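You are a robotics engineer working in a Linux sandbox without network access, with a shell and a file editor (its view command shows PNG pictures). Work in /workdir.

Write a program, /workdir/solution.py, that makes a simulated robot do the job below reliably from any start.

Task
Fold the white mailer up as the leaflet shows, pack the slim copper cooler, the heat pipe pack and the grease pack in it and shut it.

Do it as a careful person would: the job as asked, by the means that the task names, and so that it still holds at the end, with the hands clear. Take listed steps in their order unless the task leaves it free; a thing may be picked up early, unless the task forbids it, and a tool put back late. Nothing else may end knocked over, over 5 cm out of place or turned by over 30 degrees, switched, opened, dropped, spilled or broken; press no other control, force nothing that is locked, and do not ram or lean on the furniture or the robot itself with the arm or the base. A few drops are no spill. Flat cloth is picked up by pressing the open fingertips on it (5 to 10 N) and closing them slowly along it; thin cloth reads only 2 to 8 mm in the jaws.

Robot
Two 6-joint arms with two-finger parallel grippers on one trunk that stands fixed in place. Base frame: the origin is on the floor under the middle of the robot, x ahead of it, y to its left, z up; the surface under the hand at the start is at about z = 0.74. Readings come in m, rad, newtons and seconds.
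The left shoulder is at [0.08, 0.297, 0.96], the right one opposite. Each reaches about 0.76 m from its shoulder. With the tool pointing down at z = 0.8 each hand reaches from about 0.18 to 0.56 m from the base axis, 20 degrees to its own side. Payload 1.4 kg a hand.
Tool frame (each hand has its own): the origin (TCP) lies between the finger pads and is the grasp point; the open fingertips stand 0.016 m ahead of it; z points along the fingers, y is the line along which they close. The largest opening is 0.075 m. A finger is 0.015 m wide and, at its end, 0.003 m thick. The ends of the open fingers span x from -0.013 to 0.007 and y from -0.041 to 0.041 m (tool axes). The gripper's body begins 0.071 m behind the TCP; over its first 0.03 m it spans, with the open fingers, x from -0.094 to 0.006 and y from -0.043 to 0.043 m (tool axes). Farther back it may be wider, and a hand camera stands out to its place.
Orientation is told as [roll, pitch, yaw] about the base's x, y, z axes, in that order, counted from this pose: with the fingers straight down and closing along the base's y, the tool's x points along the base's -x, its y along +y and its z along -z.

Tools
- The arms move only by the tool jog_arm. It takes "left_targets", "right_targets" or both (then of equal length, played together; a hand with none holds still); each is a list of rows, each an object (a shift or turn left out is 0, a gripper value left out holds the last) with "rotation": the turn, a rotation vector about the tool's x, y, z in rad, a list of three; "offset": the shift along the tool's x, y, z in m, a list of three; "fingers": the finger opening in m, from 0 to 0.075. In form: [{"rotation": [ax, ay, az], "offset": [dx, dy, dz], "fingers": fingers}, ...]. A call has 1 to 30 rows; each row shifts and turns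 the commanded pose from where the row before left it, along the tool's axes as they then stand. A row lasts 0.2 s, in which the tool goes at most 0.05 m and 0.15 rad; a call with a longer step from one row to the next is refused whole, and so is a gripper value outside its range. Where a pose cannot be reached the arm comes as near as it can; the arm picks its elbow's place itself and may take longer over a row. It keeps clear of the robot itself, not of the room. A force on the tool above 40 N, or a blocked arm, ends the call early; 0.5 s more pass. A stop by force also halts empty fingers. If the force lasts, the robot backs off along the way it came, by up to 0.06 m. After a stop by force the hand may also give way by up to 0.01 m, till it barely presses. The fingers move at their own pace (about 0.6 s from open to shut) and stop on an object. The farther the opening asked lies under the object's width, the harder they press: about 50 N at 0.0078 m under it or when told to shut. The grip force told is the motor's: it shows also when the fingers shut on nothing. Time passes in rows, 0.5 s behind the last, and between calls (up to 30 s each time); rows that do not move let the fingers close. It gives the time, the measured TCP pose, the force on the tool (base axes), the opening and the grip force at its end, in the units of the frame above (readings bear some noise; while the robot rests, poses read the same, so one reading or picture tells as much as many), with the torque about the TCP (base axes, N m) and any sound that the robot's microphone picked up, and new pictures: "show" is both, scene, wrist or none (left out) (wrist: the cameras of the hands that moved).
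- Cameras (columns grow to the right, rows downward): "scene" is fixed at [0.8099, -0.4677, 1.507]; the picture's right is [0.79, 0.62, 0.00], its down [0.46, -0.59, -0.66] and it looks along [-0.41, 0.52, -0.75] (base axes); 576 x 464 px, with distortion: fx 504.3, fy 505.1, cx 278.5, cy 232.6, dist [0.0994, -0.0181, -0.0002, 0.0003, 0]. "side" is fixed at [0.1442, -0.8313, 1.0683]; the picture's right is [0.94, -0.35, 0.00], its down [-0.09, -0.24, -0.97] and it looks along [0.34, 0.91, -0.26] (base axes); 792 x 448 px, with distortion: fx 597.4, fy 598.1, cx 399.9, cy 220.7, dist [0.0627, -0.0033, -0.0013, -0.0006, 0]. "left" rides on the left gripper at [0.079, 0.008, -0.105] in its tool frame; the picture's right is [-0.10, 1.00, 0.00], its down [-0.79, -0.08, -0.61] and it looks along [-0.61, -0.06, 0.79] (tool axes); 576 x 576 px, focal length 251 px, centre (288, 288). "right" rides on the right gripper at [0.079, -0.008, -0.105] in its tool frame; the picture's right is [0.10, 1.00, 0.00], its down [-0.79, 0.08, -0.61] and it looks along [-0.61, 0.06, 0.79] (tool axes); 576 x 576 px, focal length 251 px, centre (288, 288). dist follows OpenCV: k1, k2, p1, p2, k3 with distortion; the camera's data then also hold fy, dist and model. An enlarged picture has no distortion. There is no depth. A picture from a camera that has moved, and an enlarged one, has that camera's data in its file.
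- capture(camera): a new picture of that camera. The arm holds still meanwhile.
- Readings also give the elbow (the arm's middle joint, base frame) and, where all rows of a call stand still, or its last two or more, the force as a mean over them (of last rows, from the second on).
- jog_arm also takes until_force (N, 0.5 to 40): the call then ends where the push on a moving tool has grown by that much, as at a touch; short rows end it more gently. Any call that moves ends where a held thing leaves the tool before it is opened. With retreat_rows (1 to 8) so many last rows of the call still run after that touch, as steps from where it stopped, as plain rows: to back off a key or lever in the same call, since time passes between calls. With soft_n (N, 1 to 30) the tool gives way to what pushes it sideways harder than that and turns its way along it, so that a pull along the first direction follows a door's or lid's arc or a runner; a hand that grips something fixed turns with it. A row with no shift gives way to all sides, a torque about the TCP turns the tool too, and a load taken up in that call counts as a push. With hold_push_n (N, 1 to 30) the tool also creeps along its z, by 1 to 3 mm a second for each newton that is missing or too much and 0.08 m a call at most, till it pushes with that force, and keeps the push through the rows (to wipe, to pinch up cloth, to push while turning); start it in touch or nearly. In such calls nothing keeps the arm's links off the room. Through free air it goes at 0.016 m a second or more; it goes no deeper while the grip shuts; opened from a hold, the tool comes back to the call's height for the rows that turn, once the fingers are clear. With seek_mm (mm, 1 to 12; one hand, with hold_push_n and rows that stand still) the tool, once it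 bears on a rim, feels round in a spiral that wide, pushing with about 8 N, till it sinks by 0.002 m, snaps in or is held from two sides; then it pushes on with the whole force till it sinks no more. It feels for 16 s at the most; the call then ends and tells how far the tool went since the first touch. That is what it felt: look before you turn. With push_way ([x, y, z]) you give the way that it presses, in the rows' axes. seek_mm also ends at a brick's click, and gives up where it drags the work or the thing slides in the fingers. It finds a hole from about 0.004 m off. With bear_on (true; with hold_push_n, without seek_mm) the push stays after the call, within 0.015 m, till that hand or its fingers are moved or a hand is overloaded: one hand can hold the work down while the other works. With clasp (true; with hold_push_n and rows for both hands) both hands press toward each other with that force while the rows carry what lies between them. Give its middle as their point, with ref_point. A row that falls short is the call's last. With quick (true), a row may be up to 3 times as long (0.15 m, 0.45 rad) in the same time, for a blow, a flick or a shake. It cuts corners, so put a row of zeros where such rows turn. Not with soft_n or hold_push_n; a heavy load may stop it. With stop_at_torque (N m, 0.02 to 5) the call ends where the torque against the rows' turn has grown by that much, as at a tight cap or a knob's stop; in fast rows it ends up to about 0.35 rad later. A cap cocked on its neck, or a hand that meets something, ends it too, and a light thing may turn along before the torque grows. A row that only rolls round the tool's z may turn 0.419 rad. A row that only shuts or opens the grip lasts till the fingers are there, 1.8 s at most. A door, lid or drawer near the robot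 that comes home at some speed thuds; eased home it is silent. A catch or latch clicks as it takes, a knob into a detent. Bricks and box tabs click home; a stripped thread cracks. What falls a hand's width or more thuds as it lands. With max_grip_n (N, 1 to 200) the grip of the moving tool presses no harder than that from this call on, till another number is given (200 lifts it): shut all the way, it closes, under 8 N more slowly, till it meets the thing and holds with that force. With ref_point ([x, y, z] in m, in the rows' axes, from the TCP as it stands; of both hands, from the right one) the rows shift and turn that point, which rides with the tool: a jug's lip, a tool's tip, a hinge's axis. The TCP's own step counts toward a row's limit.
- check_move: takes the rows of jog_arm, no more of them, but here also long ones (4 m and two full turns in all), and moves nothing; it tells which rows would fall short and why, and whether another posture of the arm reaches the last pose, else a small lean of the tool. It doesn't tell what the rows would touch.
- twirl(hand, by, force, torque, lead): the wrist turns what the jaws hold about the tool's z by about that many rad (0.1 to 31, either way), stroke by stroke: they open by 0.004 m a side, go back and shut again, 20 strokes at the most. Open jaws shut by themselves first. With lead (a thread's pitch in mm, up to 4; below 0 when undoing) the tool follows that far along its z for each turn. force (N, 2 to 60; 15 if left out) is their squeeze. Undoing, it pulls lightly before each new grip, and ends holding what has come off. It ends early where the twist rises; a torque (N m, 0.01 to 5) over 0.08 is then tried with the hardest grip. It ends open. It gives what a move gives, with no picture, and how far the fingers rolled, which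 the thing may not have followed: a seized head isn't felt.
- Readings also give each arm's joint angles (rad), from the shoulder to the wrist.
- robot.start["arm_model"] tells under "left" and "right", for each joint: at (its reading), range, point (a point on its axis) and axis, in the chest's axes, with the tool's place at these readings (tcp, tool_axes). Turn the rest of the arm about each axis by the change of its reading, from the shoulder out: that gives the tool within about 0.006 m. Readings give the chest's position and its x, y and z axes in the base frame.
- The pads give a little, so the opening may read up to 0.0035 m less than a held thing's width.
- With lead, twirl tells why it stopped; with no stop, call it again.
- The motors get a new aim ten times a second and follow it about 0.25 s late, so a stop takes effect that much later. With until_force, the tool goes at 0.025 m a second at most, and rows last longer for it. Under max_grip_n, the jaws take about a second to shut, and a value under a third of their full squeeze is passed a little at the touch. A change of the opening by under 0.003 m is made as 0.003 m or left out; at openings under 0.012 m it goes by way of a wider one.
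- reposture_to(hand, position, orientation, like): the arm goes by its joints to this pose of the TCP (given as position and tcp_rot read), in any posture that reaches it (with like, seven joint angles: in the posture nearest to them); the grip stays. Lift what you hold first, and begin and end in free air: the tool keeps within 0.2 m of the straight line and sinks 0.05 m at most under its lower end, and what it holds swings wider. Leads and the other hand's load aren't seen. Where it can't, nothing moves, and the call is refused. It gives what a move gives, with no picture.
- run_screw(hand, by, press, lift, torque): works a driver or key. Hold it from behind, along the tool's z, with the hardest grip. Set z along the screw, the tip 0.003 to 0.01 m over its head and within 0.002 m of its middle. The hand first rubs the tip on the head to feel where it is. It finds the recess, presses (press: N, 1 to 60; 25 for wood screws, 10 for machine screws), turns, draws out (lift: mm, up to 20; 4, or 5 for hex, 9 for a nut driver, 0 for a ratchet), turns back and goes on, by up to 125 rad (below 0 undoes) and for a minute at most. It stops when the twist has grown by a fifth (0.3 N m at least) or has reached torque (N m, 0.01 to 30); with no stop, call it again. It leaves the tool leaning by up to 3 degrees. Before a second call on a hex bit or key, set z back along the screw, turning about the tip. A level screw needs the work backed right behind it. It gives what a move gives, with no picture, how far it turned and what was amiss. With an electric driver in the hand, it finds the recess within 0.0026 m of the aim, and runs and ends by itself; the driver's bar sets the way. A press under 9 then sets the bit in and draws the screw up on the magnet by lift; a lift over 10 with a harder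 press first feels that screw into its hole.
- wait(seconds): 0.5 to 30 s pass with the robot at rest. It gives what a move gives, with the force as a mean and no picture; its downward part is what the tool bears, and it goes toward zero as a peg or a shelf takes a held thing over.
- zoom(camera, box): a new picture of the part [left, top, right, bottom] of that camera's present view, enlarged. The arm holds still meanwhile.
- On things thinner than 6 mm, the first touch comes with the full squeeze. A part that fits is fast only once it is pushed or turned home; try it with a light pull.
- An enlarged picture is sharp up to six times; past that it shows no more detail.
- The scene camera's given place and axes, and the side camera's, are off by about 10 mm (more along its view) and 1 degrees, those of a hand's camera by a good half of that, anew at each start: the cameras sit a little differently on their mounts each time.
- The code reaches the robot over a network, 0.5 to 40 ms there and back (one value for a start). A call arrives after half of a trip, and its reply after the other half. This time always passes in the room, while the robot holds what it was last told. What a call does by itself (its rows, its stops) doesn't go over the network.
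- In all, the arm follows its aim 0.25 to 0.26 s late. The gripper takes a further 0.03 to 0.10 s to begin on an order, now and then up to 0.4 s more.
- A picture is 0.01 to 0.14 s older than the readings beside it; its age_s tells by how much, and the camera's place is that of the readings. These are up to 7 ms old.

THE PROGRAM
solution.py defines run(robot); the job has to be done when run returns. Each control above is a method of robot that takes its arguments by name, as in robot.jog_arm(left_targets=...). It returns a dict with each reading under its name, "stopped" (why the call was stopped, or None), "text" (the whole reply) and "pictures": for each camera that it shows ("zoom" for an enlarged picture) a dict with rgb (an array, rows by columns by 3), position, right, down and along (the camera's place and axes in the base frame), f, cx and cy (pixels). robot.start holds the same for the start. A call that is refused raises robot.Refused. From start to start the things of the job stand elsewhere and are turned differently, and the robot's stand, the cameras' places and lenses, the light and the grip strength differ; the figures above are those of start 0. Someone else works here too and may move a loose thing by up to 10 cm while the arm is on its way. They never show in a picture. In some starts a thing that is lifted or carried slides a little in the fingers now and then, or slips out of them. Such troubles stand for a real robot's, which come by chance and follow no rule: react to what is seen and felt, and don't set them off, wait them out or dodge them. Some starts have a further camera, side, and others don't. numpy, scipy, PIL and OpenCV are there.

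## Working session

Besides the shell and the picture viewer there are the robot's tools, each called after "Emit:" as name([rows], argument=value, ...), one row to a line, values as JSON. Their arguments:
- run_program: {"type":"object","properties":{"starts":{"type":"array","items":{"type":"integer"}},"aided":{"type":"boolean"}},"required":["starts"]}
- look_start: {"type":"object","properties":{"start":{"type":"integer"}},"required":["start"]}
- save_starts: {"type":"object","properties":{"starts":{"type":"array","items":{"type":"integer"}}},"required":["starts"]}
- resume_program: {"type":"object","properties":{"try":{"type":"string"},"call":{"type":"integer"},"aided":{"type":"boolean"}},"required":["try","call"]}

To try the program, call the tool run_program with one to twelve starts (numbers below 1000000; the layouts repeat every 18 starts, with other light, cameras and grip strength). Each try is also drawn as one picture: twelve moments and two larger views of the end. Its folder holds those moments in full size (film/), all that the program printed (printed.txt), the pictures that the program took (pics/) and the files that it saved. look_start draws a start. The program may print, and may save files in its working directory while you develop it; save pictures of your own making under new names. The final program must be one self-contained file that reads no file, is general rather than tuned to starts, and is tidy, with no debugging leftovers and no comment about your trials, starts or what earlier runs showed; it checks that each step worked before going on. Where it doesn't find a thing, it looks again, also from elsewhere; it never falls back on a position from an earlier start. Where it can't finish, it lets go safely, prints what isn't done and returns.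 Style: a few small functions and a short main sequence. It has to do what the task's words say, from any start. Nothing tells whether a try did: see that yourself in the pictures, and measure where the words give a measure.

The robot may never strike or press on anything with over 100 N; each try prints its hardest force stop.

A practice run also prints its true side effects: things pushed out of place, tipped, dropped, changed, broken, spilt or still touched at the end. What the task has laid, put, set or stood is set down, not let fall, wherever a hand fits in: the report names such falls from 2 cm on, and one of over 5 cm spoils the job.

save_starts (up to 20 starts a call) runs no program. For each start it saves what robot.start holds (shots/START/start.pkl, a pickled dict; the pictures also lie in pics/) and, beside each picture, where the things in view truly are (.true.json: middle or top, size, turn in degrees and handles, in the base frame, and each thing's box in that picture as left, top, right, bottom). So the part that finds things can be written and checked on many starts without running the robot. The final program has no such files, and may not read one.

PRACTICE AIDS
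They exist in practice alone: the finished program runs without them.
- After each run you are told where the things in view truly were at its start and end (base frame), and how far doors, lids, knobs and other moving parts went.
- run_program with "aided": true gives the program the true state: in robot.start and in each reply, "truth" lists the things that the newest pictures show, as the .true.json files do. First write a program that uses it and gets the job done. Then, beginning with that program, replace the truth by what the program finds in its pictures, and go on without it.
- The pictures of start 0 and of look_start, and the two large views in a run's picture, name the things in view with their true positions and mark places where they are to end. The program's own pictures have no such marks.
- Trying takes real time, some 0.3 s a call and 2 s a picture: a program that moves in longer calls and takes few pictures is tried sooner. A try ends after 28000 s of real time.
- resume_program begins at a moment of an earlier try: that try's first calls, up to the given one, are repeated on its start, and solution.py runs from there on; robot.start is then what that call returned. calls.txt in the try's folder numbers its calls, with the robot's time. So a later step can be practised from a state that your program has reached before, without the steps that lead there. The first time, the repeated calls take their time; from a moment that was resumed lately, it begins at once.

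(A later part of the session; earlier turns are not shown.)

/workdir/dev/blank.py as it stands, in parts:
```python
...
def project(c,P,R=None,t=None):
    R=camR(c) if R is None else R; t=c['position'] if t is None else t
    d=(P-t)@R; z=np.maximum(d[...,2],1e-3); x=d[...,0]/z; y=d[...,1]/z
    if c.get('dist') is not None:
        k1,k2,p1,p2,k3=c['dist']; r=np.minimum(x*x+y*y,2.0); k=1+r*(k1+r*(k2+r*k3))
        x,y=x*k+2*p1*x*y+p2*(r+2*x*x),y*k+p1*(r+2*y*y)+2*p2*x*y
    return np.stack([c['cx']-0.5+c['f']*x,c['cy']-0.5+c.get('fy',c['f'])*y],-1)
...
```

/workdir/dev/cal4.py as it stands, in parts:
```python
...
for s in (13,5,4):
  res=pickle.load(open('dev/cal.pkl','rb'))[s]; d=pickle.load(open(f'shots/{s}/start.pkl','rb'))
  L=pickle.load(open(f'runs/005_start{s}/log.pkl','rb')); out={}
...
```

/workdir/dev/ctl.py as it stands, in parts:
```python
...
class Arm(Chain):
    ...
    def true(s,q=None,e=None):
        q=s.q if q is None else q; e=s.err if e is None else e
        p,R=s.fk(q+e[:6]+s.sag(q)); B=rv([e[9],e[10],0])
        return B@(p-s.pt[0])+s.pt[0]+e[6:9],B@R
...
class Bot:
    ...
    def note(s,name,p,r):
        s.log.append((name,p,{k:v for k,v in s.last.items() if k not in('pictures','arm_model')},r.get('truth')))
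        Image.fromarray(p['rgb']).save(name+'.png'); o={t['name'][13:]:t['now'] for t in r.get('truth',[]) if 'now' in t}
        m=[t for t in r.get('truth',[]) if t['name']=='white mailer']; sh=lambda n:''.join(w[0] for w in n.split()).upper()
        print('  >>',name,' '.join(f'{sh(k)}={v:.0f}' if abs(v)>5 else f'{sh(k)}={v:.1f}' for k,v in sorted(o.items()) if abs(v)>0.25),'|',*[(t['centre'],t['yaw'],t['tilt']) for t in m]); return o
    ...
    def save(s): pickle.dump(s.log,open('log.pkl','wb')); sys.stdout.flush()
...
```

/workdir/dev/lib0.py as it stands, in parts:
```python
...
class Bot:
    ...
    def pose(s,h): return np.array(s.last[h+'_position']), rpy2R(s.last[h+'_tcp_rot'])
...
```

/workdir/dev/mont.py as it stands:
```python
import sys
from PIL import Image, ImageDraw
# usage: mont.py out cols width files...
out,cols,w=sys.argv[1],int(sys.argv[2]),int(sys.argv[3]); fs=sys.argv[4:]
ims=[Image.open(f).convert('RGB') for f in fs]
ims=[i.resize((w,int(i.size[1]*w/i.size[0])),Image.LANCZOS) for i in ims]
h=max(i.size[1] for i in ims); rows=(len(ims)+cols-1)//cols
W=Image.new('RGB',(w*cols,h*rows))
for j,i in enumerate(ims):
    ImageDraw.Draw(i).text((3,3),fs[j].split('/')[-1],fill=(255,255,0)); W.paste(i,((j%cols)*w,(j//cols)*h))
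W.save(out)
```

View /workdir/pics/leaf.png

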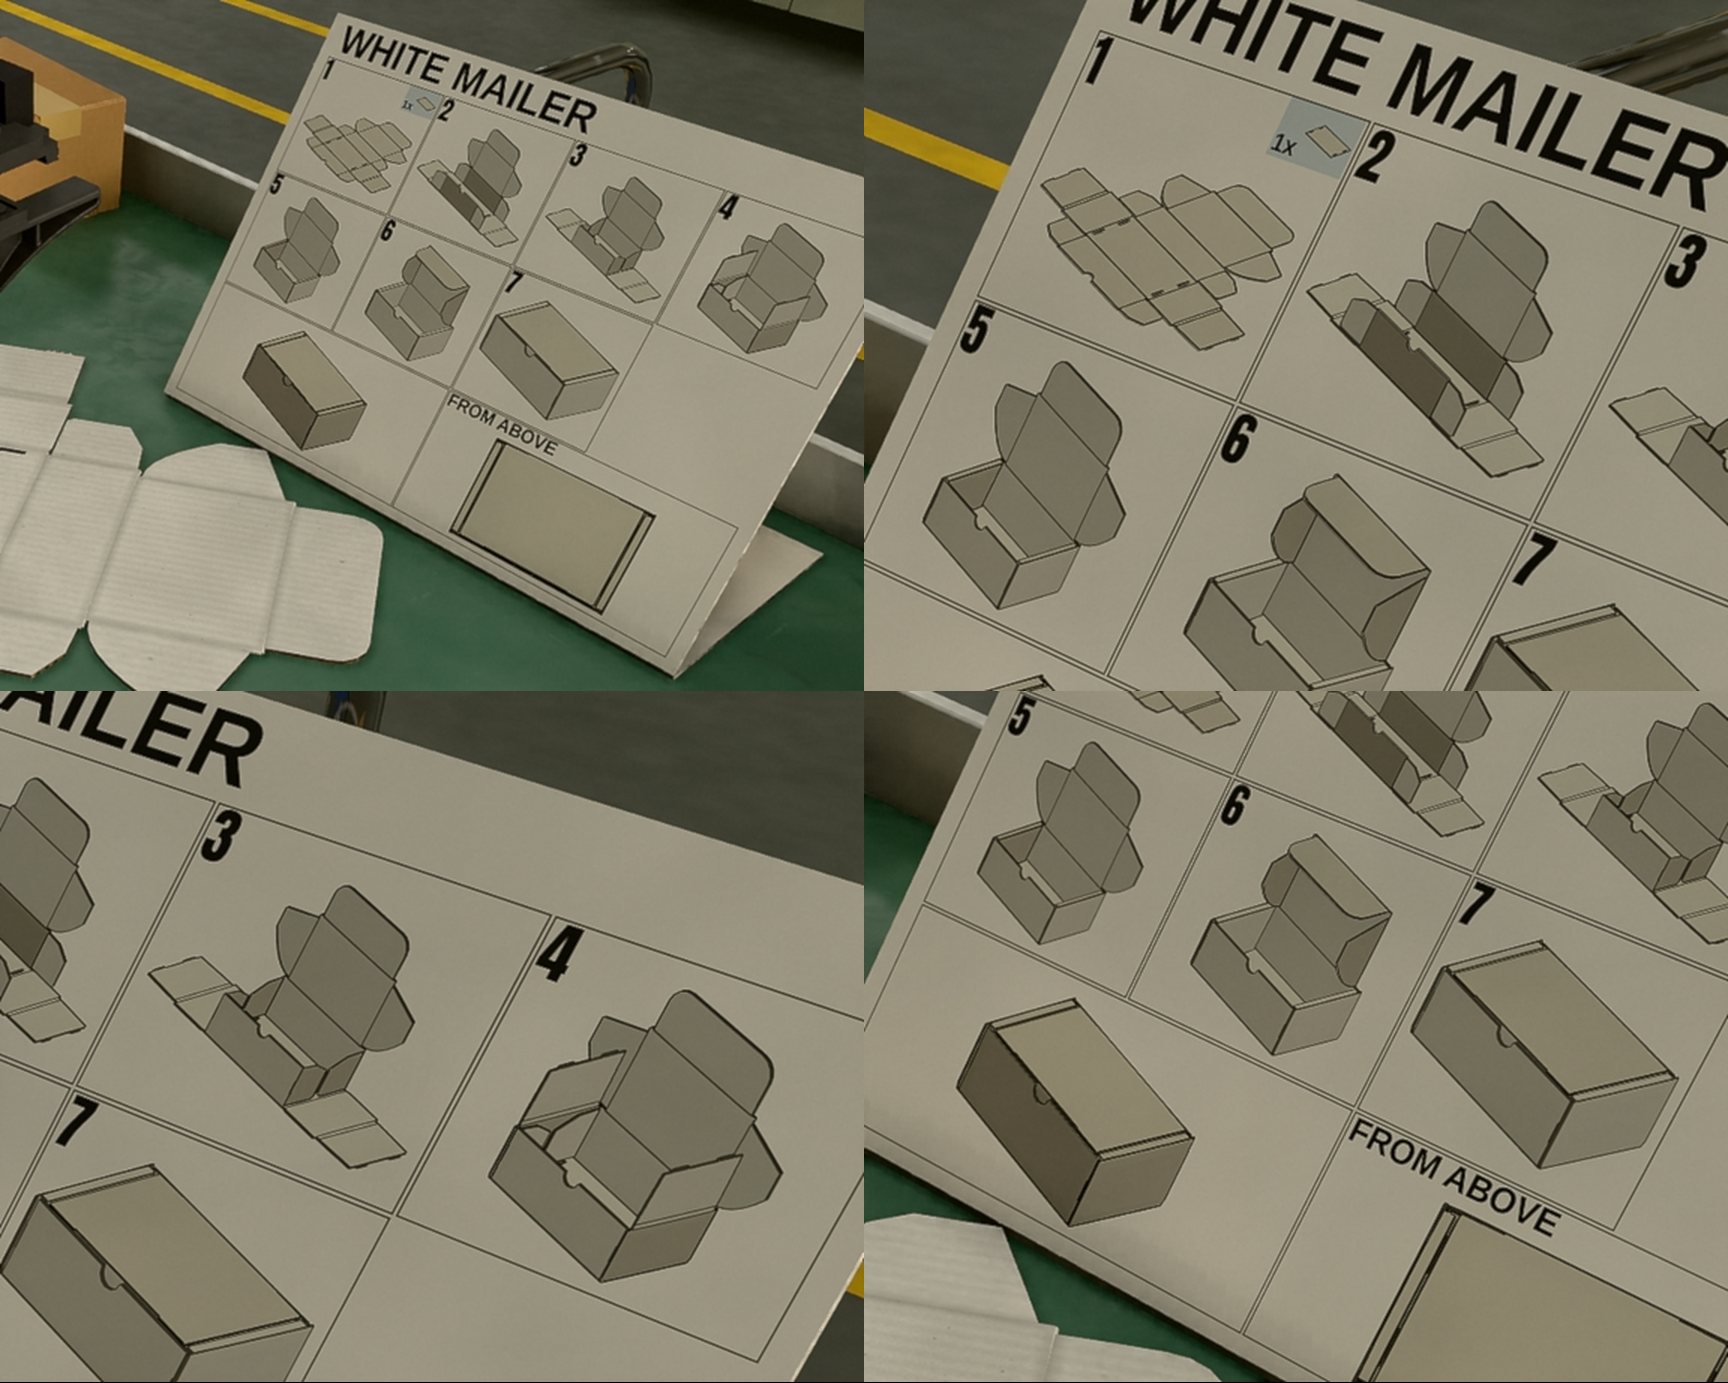

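```bash
cd /workdir; ls runs/023_start4 runs/021_start4; for r in 019 021 022 023; do echo "== $r"; cat runs/${r}_start4/solution.py 2>/dev/null | head -50; done; cat shots/4/pics/*scene*.true.json 2>/dev/null | head -c 1500; ls shots/4 shots/4/pics
```

```text
runs/021_start4:
calls.txt
e01.png
e02.png
e03.png
e04.png
e05.png
e06.png
e07.png
e08.png
e09.png
e10.png
e11.png
e12.png
e13.png
e14.png
e15.png
e16.png
e17.png
e18.png
e19.png
e20.png
e21.png
film
film.png
log.pkl
out.txt
pics
printed.txt
solution.py

runs/023_start4:
calls.txt
e01.png
e02.png
e03.png
e04.png
e05.png
e06.png
e07.png
e08.png
e09.png
e10.png
e11.png
e12.png
e13.png
e14.png
e15.png
e16.png
e17.png
e18.png
e19.png
e20.png
e21.png
e22.png
e23.png
film
film.png
log.pkl
out.txt
pics
printed.txt
solution.py
== 019
import sys; sys.path.insert(0,'/workdir/dev')
from ctl import *
def run(robot):
    b=setup4(robot); d=np.radians; c=lambda a:np.cos(d(a)); s=lambda a:np.sin(d(a))
    RF=lambda al:frame([-c(al),0,-s(al)],[0,-1,0]); 
    IN=lambda g:[.001,g/2,.016]; OUTF=lambda g:[.001,-g/2,.016]
    see=lambda:b.look('side',[100,-85,20],60)
    def rep(): w=b.R.width; print('      outer',b.tip('right',np.array(OUTF(w))),'inner',b.tip('right',np.array(IN(w))),'gf',b.last['right_finger_force'])
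    R=RF(87); Y=-80; F,Z=11,-24
    RL=frame([1,0,-1],[0,-1,0])
    b.go(v=40,right=([147,Y,100],R,0.075,OUTF(.075)),left=([-175,Y,100],RL,0.0))
    b.go(right=([147,Y,10],R,0.075,OUTF(.075)),settle=2); rep()
    b.go(v=6,right=([147,Y,Z],R,0.075,OUTF(.075))); rep()
    b.go(v=6,right=([147,Y,Z],R,0.04,OUTF(.075)),kw=dict(max_grip_n=F)); rep(); see()
    w=b.R.width; x=b.tip('right',np.array(IN(w)))[0]
    for als in ((89,90,91),(92,93,94),range(95,106),range(106,121)):
        b.go(v=6,right=[([x,Y,Z+3],RF(al),.04,IN(w)) for al in als]); rep(); see()
    b.go(v=6,right=([x,Y,Z+3],RF(120),.075,IN(w)),kw=dict(max_grip_n=200)); rep(); see()
    b.go(v=10,right=([x,Y,70],RF(100),.075,IN(w))); rep(); see()
    R=RF(50)
    b.go(right=([160,Y,50],R,0.0),left=([-10,Y,15],RL,0.0))
    b.go(right=([160,Y,3],R,0.0),left=([-10,Y,-15],RL,0.0),)
    arc=lambda a,r,R:([90+r*c(a),Y,r*s(a)],R,0.0)
    for A in (50,70,90,110,130,150):
        b.go(v=10,right=[([135,Y,4],R,0.0)]+[arc(a,42,R) for a in range(20,A+1,10)]); see()
        b.go(v=10,right=[arc(a,46,R) for a in range(A,9,-10)]+[([145,Y,4],R,0.)]); see()
    robot.wait(seconds=10); see()
    robot.wait(seconds=30); see()
    b.save()
== 021
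import sys; sys.path.insert(0,'/workdir/dev')
from ctl import *
def run(robot):
    b=setup4(robot); d=np.radians; c=lambda a:np.cos(d(a)); s=lambda a:np.sin(d(a))
    RF=lambda al:frame([-c(al),0,-s(al)],[0,-1,0]); 
    IN=lambda g:[.001,g/2,.016]; OUTF=lambda g:[.001,-g/2,.016]
    see=lambda:b.look('side',[100,-85,20],60)
    def rep(): w=b.R.width; print('      outer',b.tip('right',np.array(OUTF(w))),'inner',b.tip('right',np.array(IN(w))),'gf',b.last['right_finger_force'])
    R=RF(86.5); Y=-80; F,Z=10,-20; G=.057
    RL=frame([1,0,-1],[0,-1,0])
    b.go(v=40,right=([147,Y,100],R,G,OUTF(G)),left=([-175,Y,100],RL,0.0))
    b.go(right=([148,Y,10],R,G,OUTF(G)),settle=2)
    b.go(v=6,right=([148,Y,Z],R,G,OUTF(G))); rep()
    b.go(v=6,right=([148,Y,Z],R,0.03,OUTF(G)),kw=dict(max_grip_n=F)); rep(); see()
    w=b.R.width; x=b.tip('right',np.array(IN(w)))[0]
    for als in ((89,90,91,92,93,94),range(95,106,2),range(106,121,2)):
        b.go(v=6,right=[([x,Y,Z+3],RF(al),.03,IN(w)) for al in als]); rep(); see()
    b.go(v=6,right=([x,Y,6],RF(120),.03,IN(w))); rep(); see()
    b.go(v=6,right=([x-5,Y,12],RF(120),.075,IN(w)),kw=dict(max_grip_n=200)); rep(); see()
    b.go(v=10,right=([x-10,Y,50],RF(100),.075,IN(w))); see()
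    R=RF(50)
    b.go(right=([160,Y,50],R,0.0),left=([-10,Y,15],RL,0.0))
    b.go(right=([160,Y,3],R,0.0),left=([-10,Y,-15],RL,0.0),)
    arc=lambda a,r,R:([90+r*c(a),Y,r*s(a)],R,0.0)
    for A in (50,70,90,110,130,150):
        b.go(v=10,right=[([135,Y,4],R,0.0)]+[arc(a,42,R) for a in range(20,A+1,10)]); see()
        b.go(v=10,right=[arc(a,46,R) for a in range(A,9,-10)]+[([155,Y,4],R,0.)]); see()
    robot.wait(seconds=10); see()
    robot.wait(seconds=30); see()
    b.save()
== 022
import sys; sys.path.insert(0,'/workdir/dev')
from ctl import *
def run(robot):
    b=setup4(robot); d=np.radians; c=lambda a:np.cos(d(a)); s=lambda a:np.sin(d(a))
    RF=lambda al:frame([-c(al),0,-s(al)],[0,-1,0]); 
    IN=lambda g:[.001,g/2,.016]; OUTF=lambda g:[.001,-g/2,.016]
    see=lambda:b.look('side',[100,-85,20],60)
    def rep(): w=b.R.width; print('      outer',b.tip('right',np.array(OUTF(w))),'inner',b.tip('right',np.array(IN(w))),'gf',b.last['right_finger_force'])
    R=RF(86.5); Y=-80; F,Z=10,-20; G=.057
    RL=frame([1,0,-1],[0,-1,0])
    b.go(v=40,right=([147,Y,100],R,G,OUTF(G)),left=([-175,Y,100],RL,0.0))
    b.go(right=([148,Y,10],R,G,OUTF(G)),settle=2)
    b.go(v=6,right=([148,Y,Z],R,G,OUTF(G))); rep()
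    b.go(v=6,right=([148,Y,Z],R,0.03,OUTF(G)),kw=dict(max_grip_n=F)); rep(); see()
    w=b.R.width; x=b.tip('right',np.array(IN(w)))[0]
    for als in ((89,90,91,92,93,94),range(95,106,2),range(106,121,2)):
        b.go(v=6,right=[([x,Y,Z+3],RF(al),.03,IN(w)) for al in als]); rep(); see()
    b.go(v=6,right=([x,Y,6],RF(120),.03,IN(w))); rep(); see()
    b.go(v=6,right=([x-5,Y,12],RF(120),.075,IN(w)),kw=dict(max_grip_n=200)); rep(); see()
    b.go(v=10,right=([x-10,Y,50],RF(100),.075,IN(w))); see()
    R=RF(50)
    b.go(right=([160,Y,50],R,0.0),left=([-10,Y,15],RL,0.0))
    b.go(right=([160,Y,3],R,0.0),left=([-10,Y,-15],RL,0.0),)
    arc=lambda a,r,R:([90+r*c(a),Y,r*s(a)],R,0.0)
    up=lambda A:b.go(v=10,right=[([135,Y,4],R,0.0)]+[arc(a,42,R) for a in range(20,A+1,10)])
    dn=lambda A:b.go(v=10,right=[arc(a,46,R) for a in range(A,9,-10)]+[([155,Y,4],R,0.)])
    up(90); see(); dn(90); see()
    up(90); see(); robot.wait(seconds=30); robot.wait(seconds=30); see(); dn(90); see()
    up(170); b.go(v=6,right=([50,Y,-12],R,0.)); see(); dn(170); see()
    V=frame([0,0,-1],[0,-1,0])
    for A in (60,30,0):
        b.go(right=[([150,Y,80],R,0.),([70,Y,80],V,0.),([70,Y,42],V,0.)])
        b.go(v=10,right=[([90+42*c(a),Y,42*s(a)+2],V,0.) for a in range(110,A-1,-10)]); see()
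        b.go(v=10,right=[([90+42*c(a),Y,42*s(a)+2],V,0.) for a in range(A,121,10)]+[([70,Y,80],V,0.)]); see()
    b.save()
== 023
import sys; sys.path.insert(0,'/workdir/dev')
from ctl import *
def run(robot):
    b=setup4(robot); d=np.radians; c=lambda a:np.cos(d(a)); s=lambda a:np.sin(d(a))
    RF=lambda al:frame([-c(al),0,-s(al)],[0,-1,0]); 
    IN=lambda g:[.001,g/2,.016]; OUTF=lambda g:[.001,-g/2,.016]
    see=lambda:b.look('side',[100,-85,20],60)
    def rep(): w=b.R.width; print('      outer',b.tip('right',np.array(OUTF(w))),'inner',b.tip('right',np.array(IN(w))),'gf',b.last['right_finger_force'])
    R=RF(86.5); Y=-80; F,Z=10,-20; G=.057
    RL=frame([1,0,-1],[0,-1,0])
    b.go(v=40,right=([147,Y,100],R,G,OUTF(G)),left=([-175,Y,100],RL,0.0))
    b.go(right=([148,Y,10],R,G,OUTF(G)),settle=2)
    b.go(v=6,right=([148,Y,Z],R,G,OUTF(G))); rep()
    b.go(v=6,right=([148,Y,Z],R,0.03,OUTF(G)),kw=dict(max_grip_n=F)); rep(); see()
    w=b.R.width; x=b.tip('right',np.array(IN(w)))[0]
    for als in ((89,90,91,92,93,94),range(95,106,2),range(106,121,2)):
        b.go(v=6,right=[([x,Y,Z+3],RF(al),.03,IN(w)) for al in als]); rep(); see()
    b.go(v=6,right=([x,Y,6],RF(120),.03,IN(w))); rep(); see()
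    b.go(v=6,right=([x-5,Y,12],RF(120),.075,IN(w)),kw=dict(max_grip_n=200)); rep(); see()
    b.go(v=10,right=([x-10,Y,50],RF(100),.075,IN(w))); see()
    R=RF(50)
    b.go(right=([160,Y,50],R,0.0),left=([-10,Y,15],RL,0.0))
    b.go(right=([160,Y,3],R,0.0),left=([-10,Y,-15],RL,0.0),)
    arc=lambda a,r,R:([90+r*c(a),Y,r*s(a)],R,0.0)
    up=lambda A:b.go(v=10,right=[([135,Y,4],R,0.0)]+[arc(a,42,R) for a in range(20,A+1,10)])
    dn=lambda A:b.go(v=10,right=[arc(a,46,R) for a in range(A,9,-10)]+[([155,Y,4],R,0.)])
    up(90); see(); dn(90); see()
    up(90); see(); dn(90); see()
    for T in (5,15,60,240):
        up(90); see()
        for k in range(max(1,T//30)): robot.wait(seconds=min(T,30))
        see(); dn(90); see()
    b.save()
{"time_s": 0.0, "things": [{"name": "white mailer", "centre": [0.359, 0.013, 0.741], "size": [0.186, 0.113, 0.003], "yaw": -90.0, "tilt": 0, "foot_top_z": [0.74, 0.743], "box": [265, 204, 335, 286]}, {"name": "slim copper cooler", "centre": [0.464, 0.322, 0.748], "size": [0.08, 0.05, 0.016], "yaw": 128.0, "tilt": 0, "foot_top_z": [0.74, 0.756], "box": [192, 364, 246, 430]}, {"name": "white mailer inside", "top": [0.363, 0.013, 0.743], "size": [0.142, 0.086], "yaw": -90.0}, {"name": "heat pipe pack", "centre": [0.448, -0.297, 0.748], "size": [0.12, 0.036, 0.016], "yaw": -32.0, "tilt": 0, "foot_top_z": [0.74, 0.756], "box": [239, 112, 294, 146]}, {"name": "grease pack", "centre": [0.633, 0.233, 0.748], "size": [0.1, 0.028, 0.016], "yaw": -173.0, "tilt": 0, "foot_top_z": [0.74, 0.756], "box": [85, 326, 154, 349]}, {"name": "white mailer right outer wall", "centre": [0.358, -0.115, 0.741], "moves": "turns", "axis": [-1.0, 0.01, 0.0], "pivot": [0.359, -0.08, 0.741], "now": -0.0, "shut_open": [90.0, 0.0], "box": [274, 179, 336, 207]}, {"name": "white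 mailer right front ear", "centre": [0.269, -0.101, 0.741], "handles": [[0.273, -0.121, 0.741]], "moves": "turns", "axis": [-1.0, 0.01, 0.0], "pivot": [0.267, -0.076, 0.741], "now": -0.0, "shut_open": [90.0, 0.0], "box": [336, 189, 369, 210]}, {"name": "white mailer right wall top", "centre": [0.358, -0.152, 0.741], "moves": "turns", "axis": [-1.0, 0.01, 0.0], "pivot": [0.358, -0.148, 0.741], "now": 0.0, "shut_open": [90.0, 0.0], "box":shots/4:
pics
start.pkl

shots/4/pics:
000_left.json
000_left.png
000_left.true.json
000_right.json
000_right.png
000_right.true.json
000_scene.json
000_scene.png
000_scene.true.json
000_side.json
000_side.png
000_side.true.json
```

```bash
cd /workdir; python3 -c "
import json
for t in json.load(open('shots/4/pics/000_scene.true.json'))['things']:
    print(t['name'][13:] if 'now' in t else t['name'], t.get('handles'), t.get('pivot'))
"; python3 dev/mont.py pics/m.png 2 760 shots/4/pics/000_scene.png shots/4/pics/000_side.png
```

```text
white mailer None None
slim copper cooler None None
white mailer inside None None
heat pipe pack None None
grease pack None None
right outer wall None [0.359, -0.08, 0.741]
right front ear [[0.273, -0.121, 0.741]] [0.267, -0.076, 0.741]
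right wall top None [0.358, -0.148, 0.741]
right inner wall [[0.358, -0.214, 0.741]] [0.358, -0.155, 0.741]
right back ear [[0.444, -0.122, 0.741]] [0.45, -0.078, 0.741]
front wall None [0.303, 0.013, 0.741]
back wall None [0.416, 0.012, 0.741]
right lid wing [[0.549, -0.122, 0.741]] [0.537, -0.071, 0.741]
left front ear [[0.275, 0.148, 0.741]] [0.269, 0.104, 0.741]
lid None [0.484, 0.012, 0.741]
left outer wall None [0.36, 0.106, 0.741]
```

View /workdir/pics/m.png

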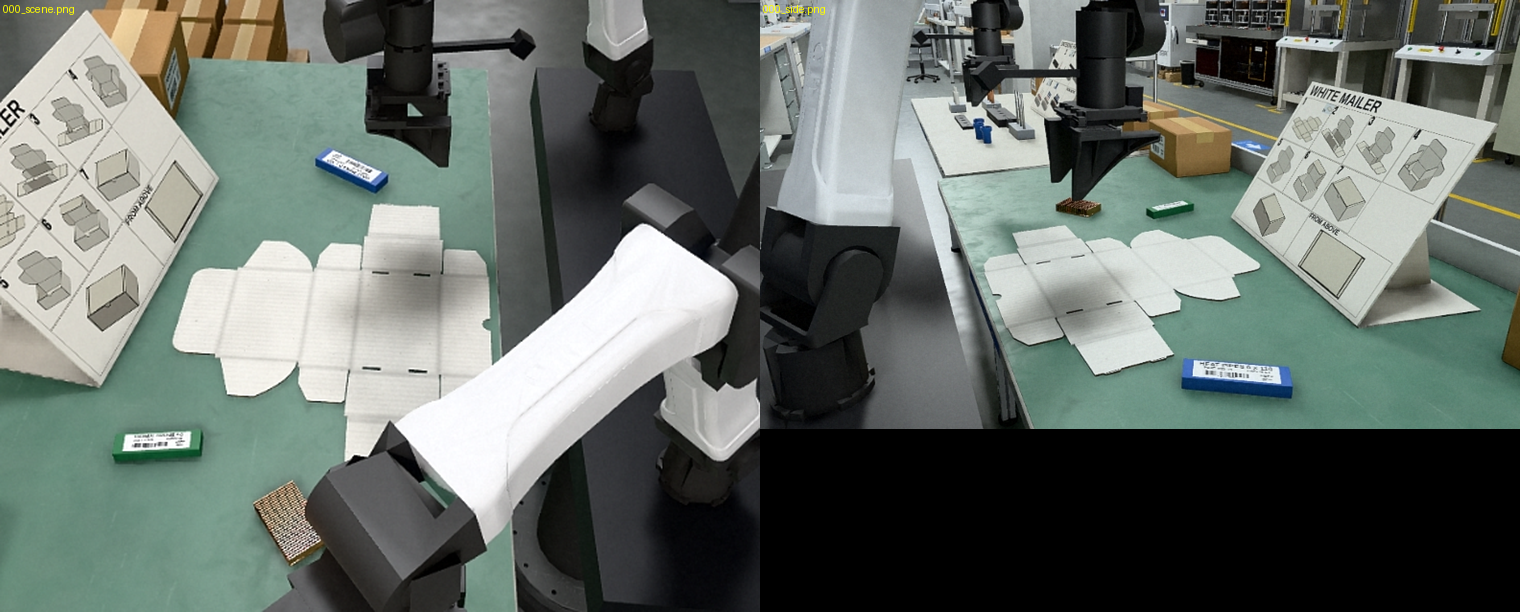

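```bash
cd /workdir; cat dev/rect.py; cat > dev/top.py <<'E'
import sys; sys.path.insert(0,'/workdir/dev')
from ctl import *
from blank import samp
tiles=[]
for s in range(18):
    d=pickle.load(open(f'shots/{s}/start.pkl','rb')); c=d['pictures']['scene']
    xs=np.arange(0.92,0.1,-0.0028); ys=np.arange(0.6,-0.6,-0.0028)
    P=np.stack(np.broadcast_arrays(xs[:,None],ys[None,:],0.74),-1); uv=project(c,P)
    im=cv2.remap(c['rgb'],uv[...,0].astype('f4'),uv[...,1].astype('f4'),cv2.INTER_LINEAR)
    for x in(0.2,0.66,0.7):
        r=int((0.92-x)/0.0028); im[r,::4]=(255,0,0)
    im[::4,int(0.6/0.0028)]=(255,0,0)
    cv2.putText(im,str(s),(4,20),0,0.7,(255,255,0),2); tiles.append(im)
tiles+= [tiles[0]*0]*2
Image.fromarray(np.vstack([np.hstack(tiles[i:i+4]) for i in range(0,20,4)])).save('pics/m.png')
E
python3 dev/top.py; head -20 runs/023_start4/calls.txt | cut -c1-160
```

```text
import pickle,numpy as np,cv2
L=pickle.load(open('runs/003_start4/log.pkl','rb'))
x0,y0,a=pickle.load(open('dev/poses.pkl','rb'))[4]
S=3.0
U,V=np.meshgrid(np.arange(-260,260,1/S),np.arange(315,-145,-1/S))
X=x0+(np.cos(a)*U-np.sin(a)*V)/1e3; Y=y0+(np.sin(a)*U+np.cos(a)*V)/1e3
P=np.stack([X,Y,0*X+0.743],-1)
acc=np.zeros(P.shape); w=np.zeros(X.shape)
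for n,c,_,_ in L:
    if not n.startswith('blank'): continue
    d=P-c['position']; z=d@c['along']; u=c['cx']+c['f']*(d@c['right'])/z; v=c['cy']+c['f']*(d@c['down'])/z
    im=cv2.remap(c['rgb'],u.astype('f4'),v.astype('f4'),cv2.INTER_CUBIC)
    H,W=c['rgb'].shape[:2]; k=np.clip(np.minimum(np.minimum(u,W-1-u),np.minimum(v,H-1-v)),0,40)
    acc+=im*k[...,None]; w+=k
im=(acc/np.maximum(w,1e-6)[...,None]).astype('u1')
cv2.imwrite('pics/rect.png',im[...,::-1])
1 0.1 s check_move
2 2.8 s jog_arm
3 2.8 s check_move
4 4.5 s jog_arm
5 4.5 s check_move
6 5.4 s jog_arm
7 5.4 s check_move
8 6.3 s jog_arm
9 6.3 s check_move
10 8.2 s jog_arm
11 8.2 s check_move
12 14.0 s jog_arm
13 14.0 s zoom
14 14.2 s check_move
15 16.1 s jog_arm
16 16.1 s zoom
17 16.3 s check_move
18 18.2 s jog_arm
19 18.2 s zoom
20 18.5 s check_move
```

View /workdir/pics/m.png

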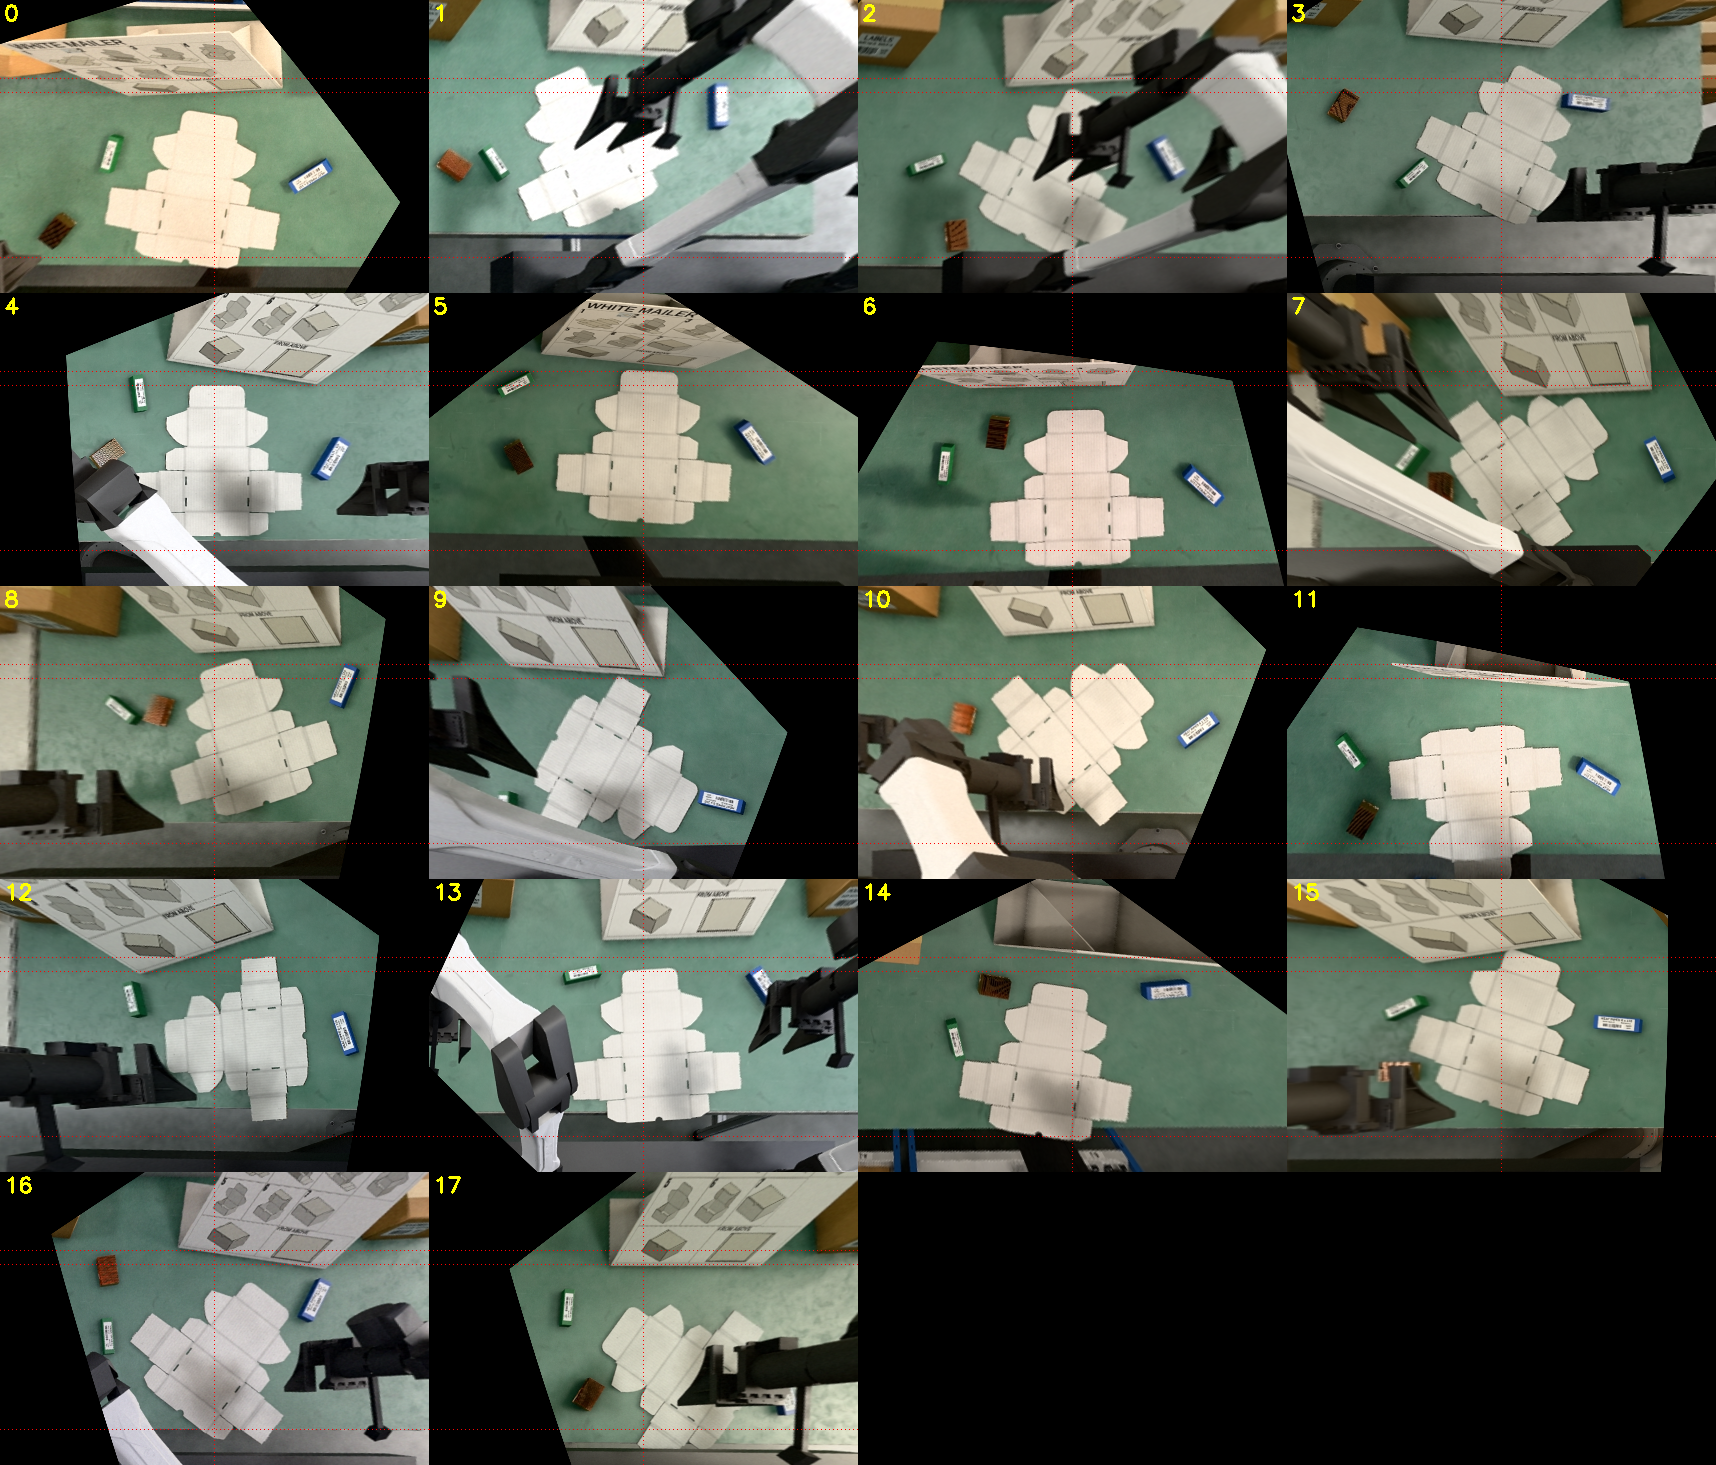

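```bash
cd /workdir; cat > dev/core.py <<'E'
import numpy as np, cv2
from collections import namedtuple
from scipy.spatial.transform import Rotation
TABLE=740.0
UP=np.array([0,0,1.])
def unit(v):
    v=np.array(v,float); return v/np.linalg.norm(v)
def turn(v):
    return cv2.Rodrigues(np.array(v,float))[0]
def turn_of(R):
    return Rotation.from_matrix(R).as_rotvec()
def sin(a): return np.sin(np.radians(a))
def cos(a): return np.cos(np.radians(a))

# ---------------------------------------------------------------- mailer
Panel=namedtuple('Panel','parent hinge out outline')
def make_panels():
    whole=lambda half:half+[(-x,y) for x,y in half[::-1] if x]
    ear=[(90,59.5),(139,59.5),(142.7,63),(142.7,105.7),(117.5,119.7),(90,122)]
    panels={'base':Panel(None,(0,0),(0,1),whole([(93.3,-56.5),(93.3,56.5)])),
        'front':Panel('base',(0,-56.5),(0,-1),whole([(90.5,-56.5),(90.5,-124),(10.5,-124),(9.1,-118.7),(5.3,-114.9),(0,-113.5)])),
        'back':Panel('base',(0,56.5),(0,1),whole([(90.5,56.5),(90.5,124.5)])),
        'lid':Panel('back',(0,124.5),(0,1),whole([(82.7,124.5),(82.7,234)])),
        'flap':Panel('lid',(0,234),(0,1),whole([(77.7,234),(77.7,274),(75,284.5),(67.3,292.3),(56.7,295.3)]))}
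    for s in(1,-1):
        for name,parent,x,outline in(('front ear','front',90,[(x,-y) for x,y in ear]),('back ear','back',90,ear),
            ('outer','base',93.3,[(93.3,-57.8),(161.3,-57.8),(161.3,57.8),(93.3,57.8)]),
            ('top',('outer',s),161.3,[(161.3,-53.7),(168.2,-53.5),(168.2,53.5),(161.3,53.7)]),
            ('inner',('top',s),168.2,[(168.2,-53.5),(234.5,-50.5),(234.5,-40),(238,-38),(238,-21),(234.5,-19),(234.5,19),(238,21),(238,38),(234.5,40),(234.5,50.5),(168.2,53.5)]),
            ('wing','lid',82,[(82,125.5),(91,128),(101,133),(111.5,141),(124,153),(141,173),(141,206.5),(82.7,227)])):
            panels[name,s]=Panel(parent,(s*x,0),(s,0),[(s*u,v) for u,v in outline])
    return panels
PANELS=make_panels()
def panel_frames(angles):
    frames={'base':(np.eye(3),np.zeros(3))}
    for name,p in PANELS.items():
        if p.parent:
            R,t=frames[p.parent]; h=np.r_[p.hinge,1.5]; Q=turn(np.radians(angles[name])*np.array([p.out[1],-p.out[0],0]))
            frames[name]=R@Q,t+R@(h-Q@h)
    return frames

# ---------------------------------------------------------------- arms
JOINTS=[0,1,3,4,5,6]
PLAY=np.radians([0.35,1.3,0.9,1.2,1.1,1.0])
Pose=namedtuple('Pose','point axes grip finger',defaults=(0,0))
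def axes(wrist,camera):
    z=-unit(wrist); x=unit(np.array(camera,float)-z*(z@camera)); return np.stack([x,np.cross(z,x),z],1)
def tip_of(pose):
    return np.array([1,pose.finger,16.])
class Arm:
    def __init__(s,name,start):
        m=start['arm_model'][name]; chest=np.array([0,0,0.96]); s.name=name
        s.at=np.array(m['at'])[JOINTS]; s.limits=np.array(m['range'])[JOINTS]+np.radians([[3,-3]]*3+[[7,-7],[5,-5],[4,-4]])
        s.points=(np.array(m['point'])[JOINTS]+chest)*1e3; s.axes=np.array([unit(a) for a in np.array(m['axis'])[JOINTS]])
        s.tcp=(np.array(m['tcp'])+chest)*1e3; s.tool=Rotation.from_matrix(np.array(m['tool_axes']).T).as_matrix()
        s.error=np.zeros(17); s.read(start); s.rebase(); s.grip=s.width
    def read(s,r):
        s.q=np.array(r[s.name+'_joint angles'])[JOINTS]; s.width=r[s.name+'_grip_width']*1e3
        s.force=np.array(r[s.name+'_ft_force']); s.squeeze=r[s.name+'_finger_force']
    def rebase(s):
        s.aim=s.q.copy(); s.goal=s.q.copy(); s.side=np.zeros(6)
    def chain(s,q):
        R=np.eye(3); t=np.zeros(3); P=[]; A=[]
        for p,a,d in zip(s.points,s.axes,q-s.at):
            P.append(R@p+t); A.append(R@a); Q=turn(a*d); t=t+R@(p-Q@p); R=R@Q
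        return R@s.tcp+t,R@s.tool,np.array(P),np.array(A)
    def true(s,q=None,e=None):
        q=s.q if q is None else q; e=s.error if e is None else e
        p,R,P,A=s.chain(q); sag=7.5e-5*(A*np.cross(p+R@[-44,0,-90]-P,-UP)).sum(1)*[0,0,0,1,1,0]
        p,R=s.chain(q+e[:6]+sag)[:2]; B=turn([e[9],e[10],0])
        return B@(p-s.points[0])+s.points[0]+e[6:9],B@R
    def solve(s,p,R,q):
        for _ in range(40):
            pp,RR=s.true(q); e=np.r_[p-pp,150*turn_of(R@RR.T)]
            if e@e<0.002: break
            _,_,P,A=s.chain(q); J=np.vstack([np.cross(A,pp-P).T,150*A.T])
            dq=J.T@np.linalg.solve(J@J.T+20*np.eye(6),e)
            q=np.clip(q+dq*min(1,0.4/abs(dq).max()),*s.limits.T)
        return q,np.linalg.norm(e)
    def posture(s,p,R):
        d=p-200*R[:,2]-s.points[0]; best=None
        for roll in(0,1.5,-1.5):
            q,miss=s.solve(p,R,np.array([np.arctan2(d[1],d[0]),0.24,1.4,1.0,1.57,roll]))
            if best is None or miss<best[1]: best=q,miss
            if miss<0.5: break
        return best
E
python3 - <<'E'
import pickle,numpy as np
d=pickle.load(open('/workdir/shots/4/start.pkl','rb'))
for h in('left','right'):
    print(np.degrees(d['arm_model'][h]['range']).round().tolist()); print(d['arm_model'][h]['at'], d[h+'_joint angles'])
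E
tail -12 runs/021_start4/out.txt | cut -c1-150; grep -n "MSG" runs/02*/out.txt | cut -c1-220 | sort -u -k3 | head
```

```text
[[-148.0, 173.0], [-88.0, 118.0], [0.0, 0.0], [2.0, 175.0], [-88.0, 88.0], [2.0, 178.0], [-118.0, 118.0]]
[-0.72728, 0.40387, 0.0, 1.43885, 1.27636, 1.57743, -0.71087] [-0.728, 0.403, 0.0, 1.438, 1.276, 1.578, -0.71]
[[-148.0, 173.0], [-88.0, 118.0], [0.0, 0.0], [2.0, 175.0], [-88.0, 88.0], [2.0, 178.0], [-118.0, 118.0]]
[0.56409, 0.30194, 0.0, 1.59122, 1.2343, 1.55317, 0.54611] [0.564, 0.302, 0.0, 1.592, 1.234, 1.553, 0.546]
 r [155. -80.   4.] err [ 0.2 -7.2 -1.8] F [-0.9 -3.5  3.2] q [ 10.  30. 142.  -2.  51.  14.] w 0.0 t 55
  >> e15 RFE=59 | ([0.359, 0.012, 0.742], -90.0, 0)
 r [ 63.  -80.   32.2] err [ 1.7 -0.6 -1.9] F [ 4.5 -3.8  4.1] q [ 29.  25. 137.  -7.  56.  37.] w 0.0 t 59
  >> e16 RFE=136 | ([0.359, 0.012, 0.742], -90.0, 0)
 r [155. -80.   4.] err [-1.4 -5.5 -1.4] F [-1.6 -2.7  3.3] q [ 11.  30. 142.  -3.  51.  15.] w 0.0 t 64
  >> e17 RFE=70 | ([0.359, 0.012, 0.742], -90.0, 0)
 r [ 53.6 -80.   21. ] err [ 1.1 -1.1 -2.1] F [ 4.6 -3.4  4.7] q [ 30.  29. 137. -12.  57.  39.] w 0.0 t 68
  >> e18 RFE=157 | ([0.359, 0.011, 0.742], -90.0, 0)
 r [155. -80.   4.] err [-0.1 -7.1 -2. ] F [-2.  -3.2  2.8] q [ 10.  30. 142.  -2.  51.  14.] w 0.0 t 72
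  >> e19 RFE=82 | ([0.359, 0.011, 0.742], -90.0, 0)
  >> e20 RFE=82 | ([0.359, 0.011, 0.742], -90.0, 0)
  >> e21 RFE=82 | ([0.36, 0.011, 0.742], -90.0, 0)
```

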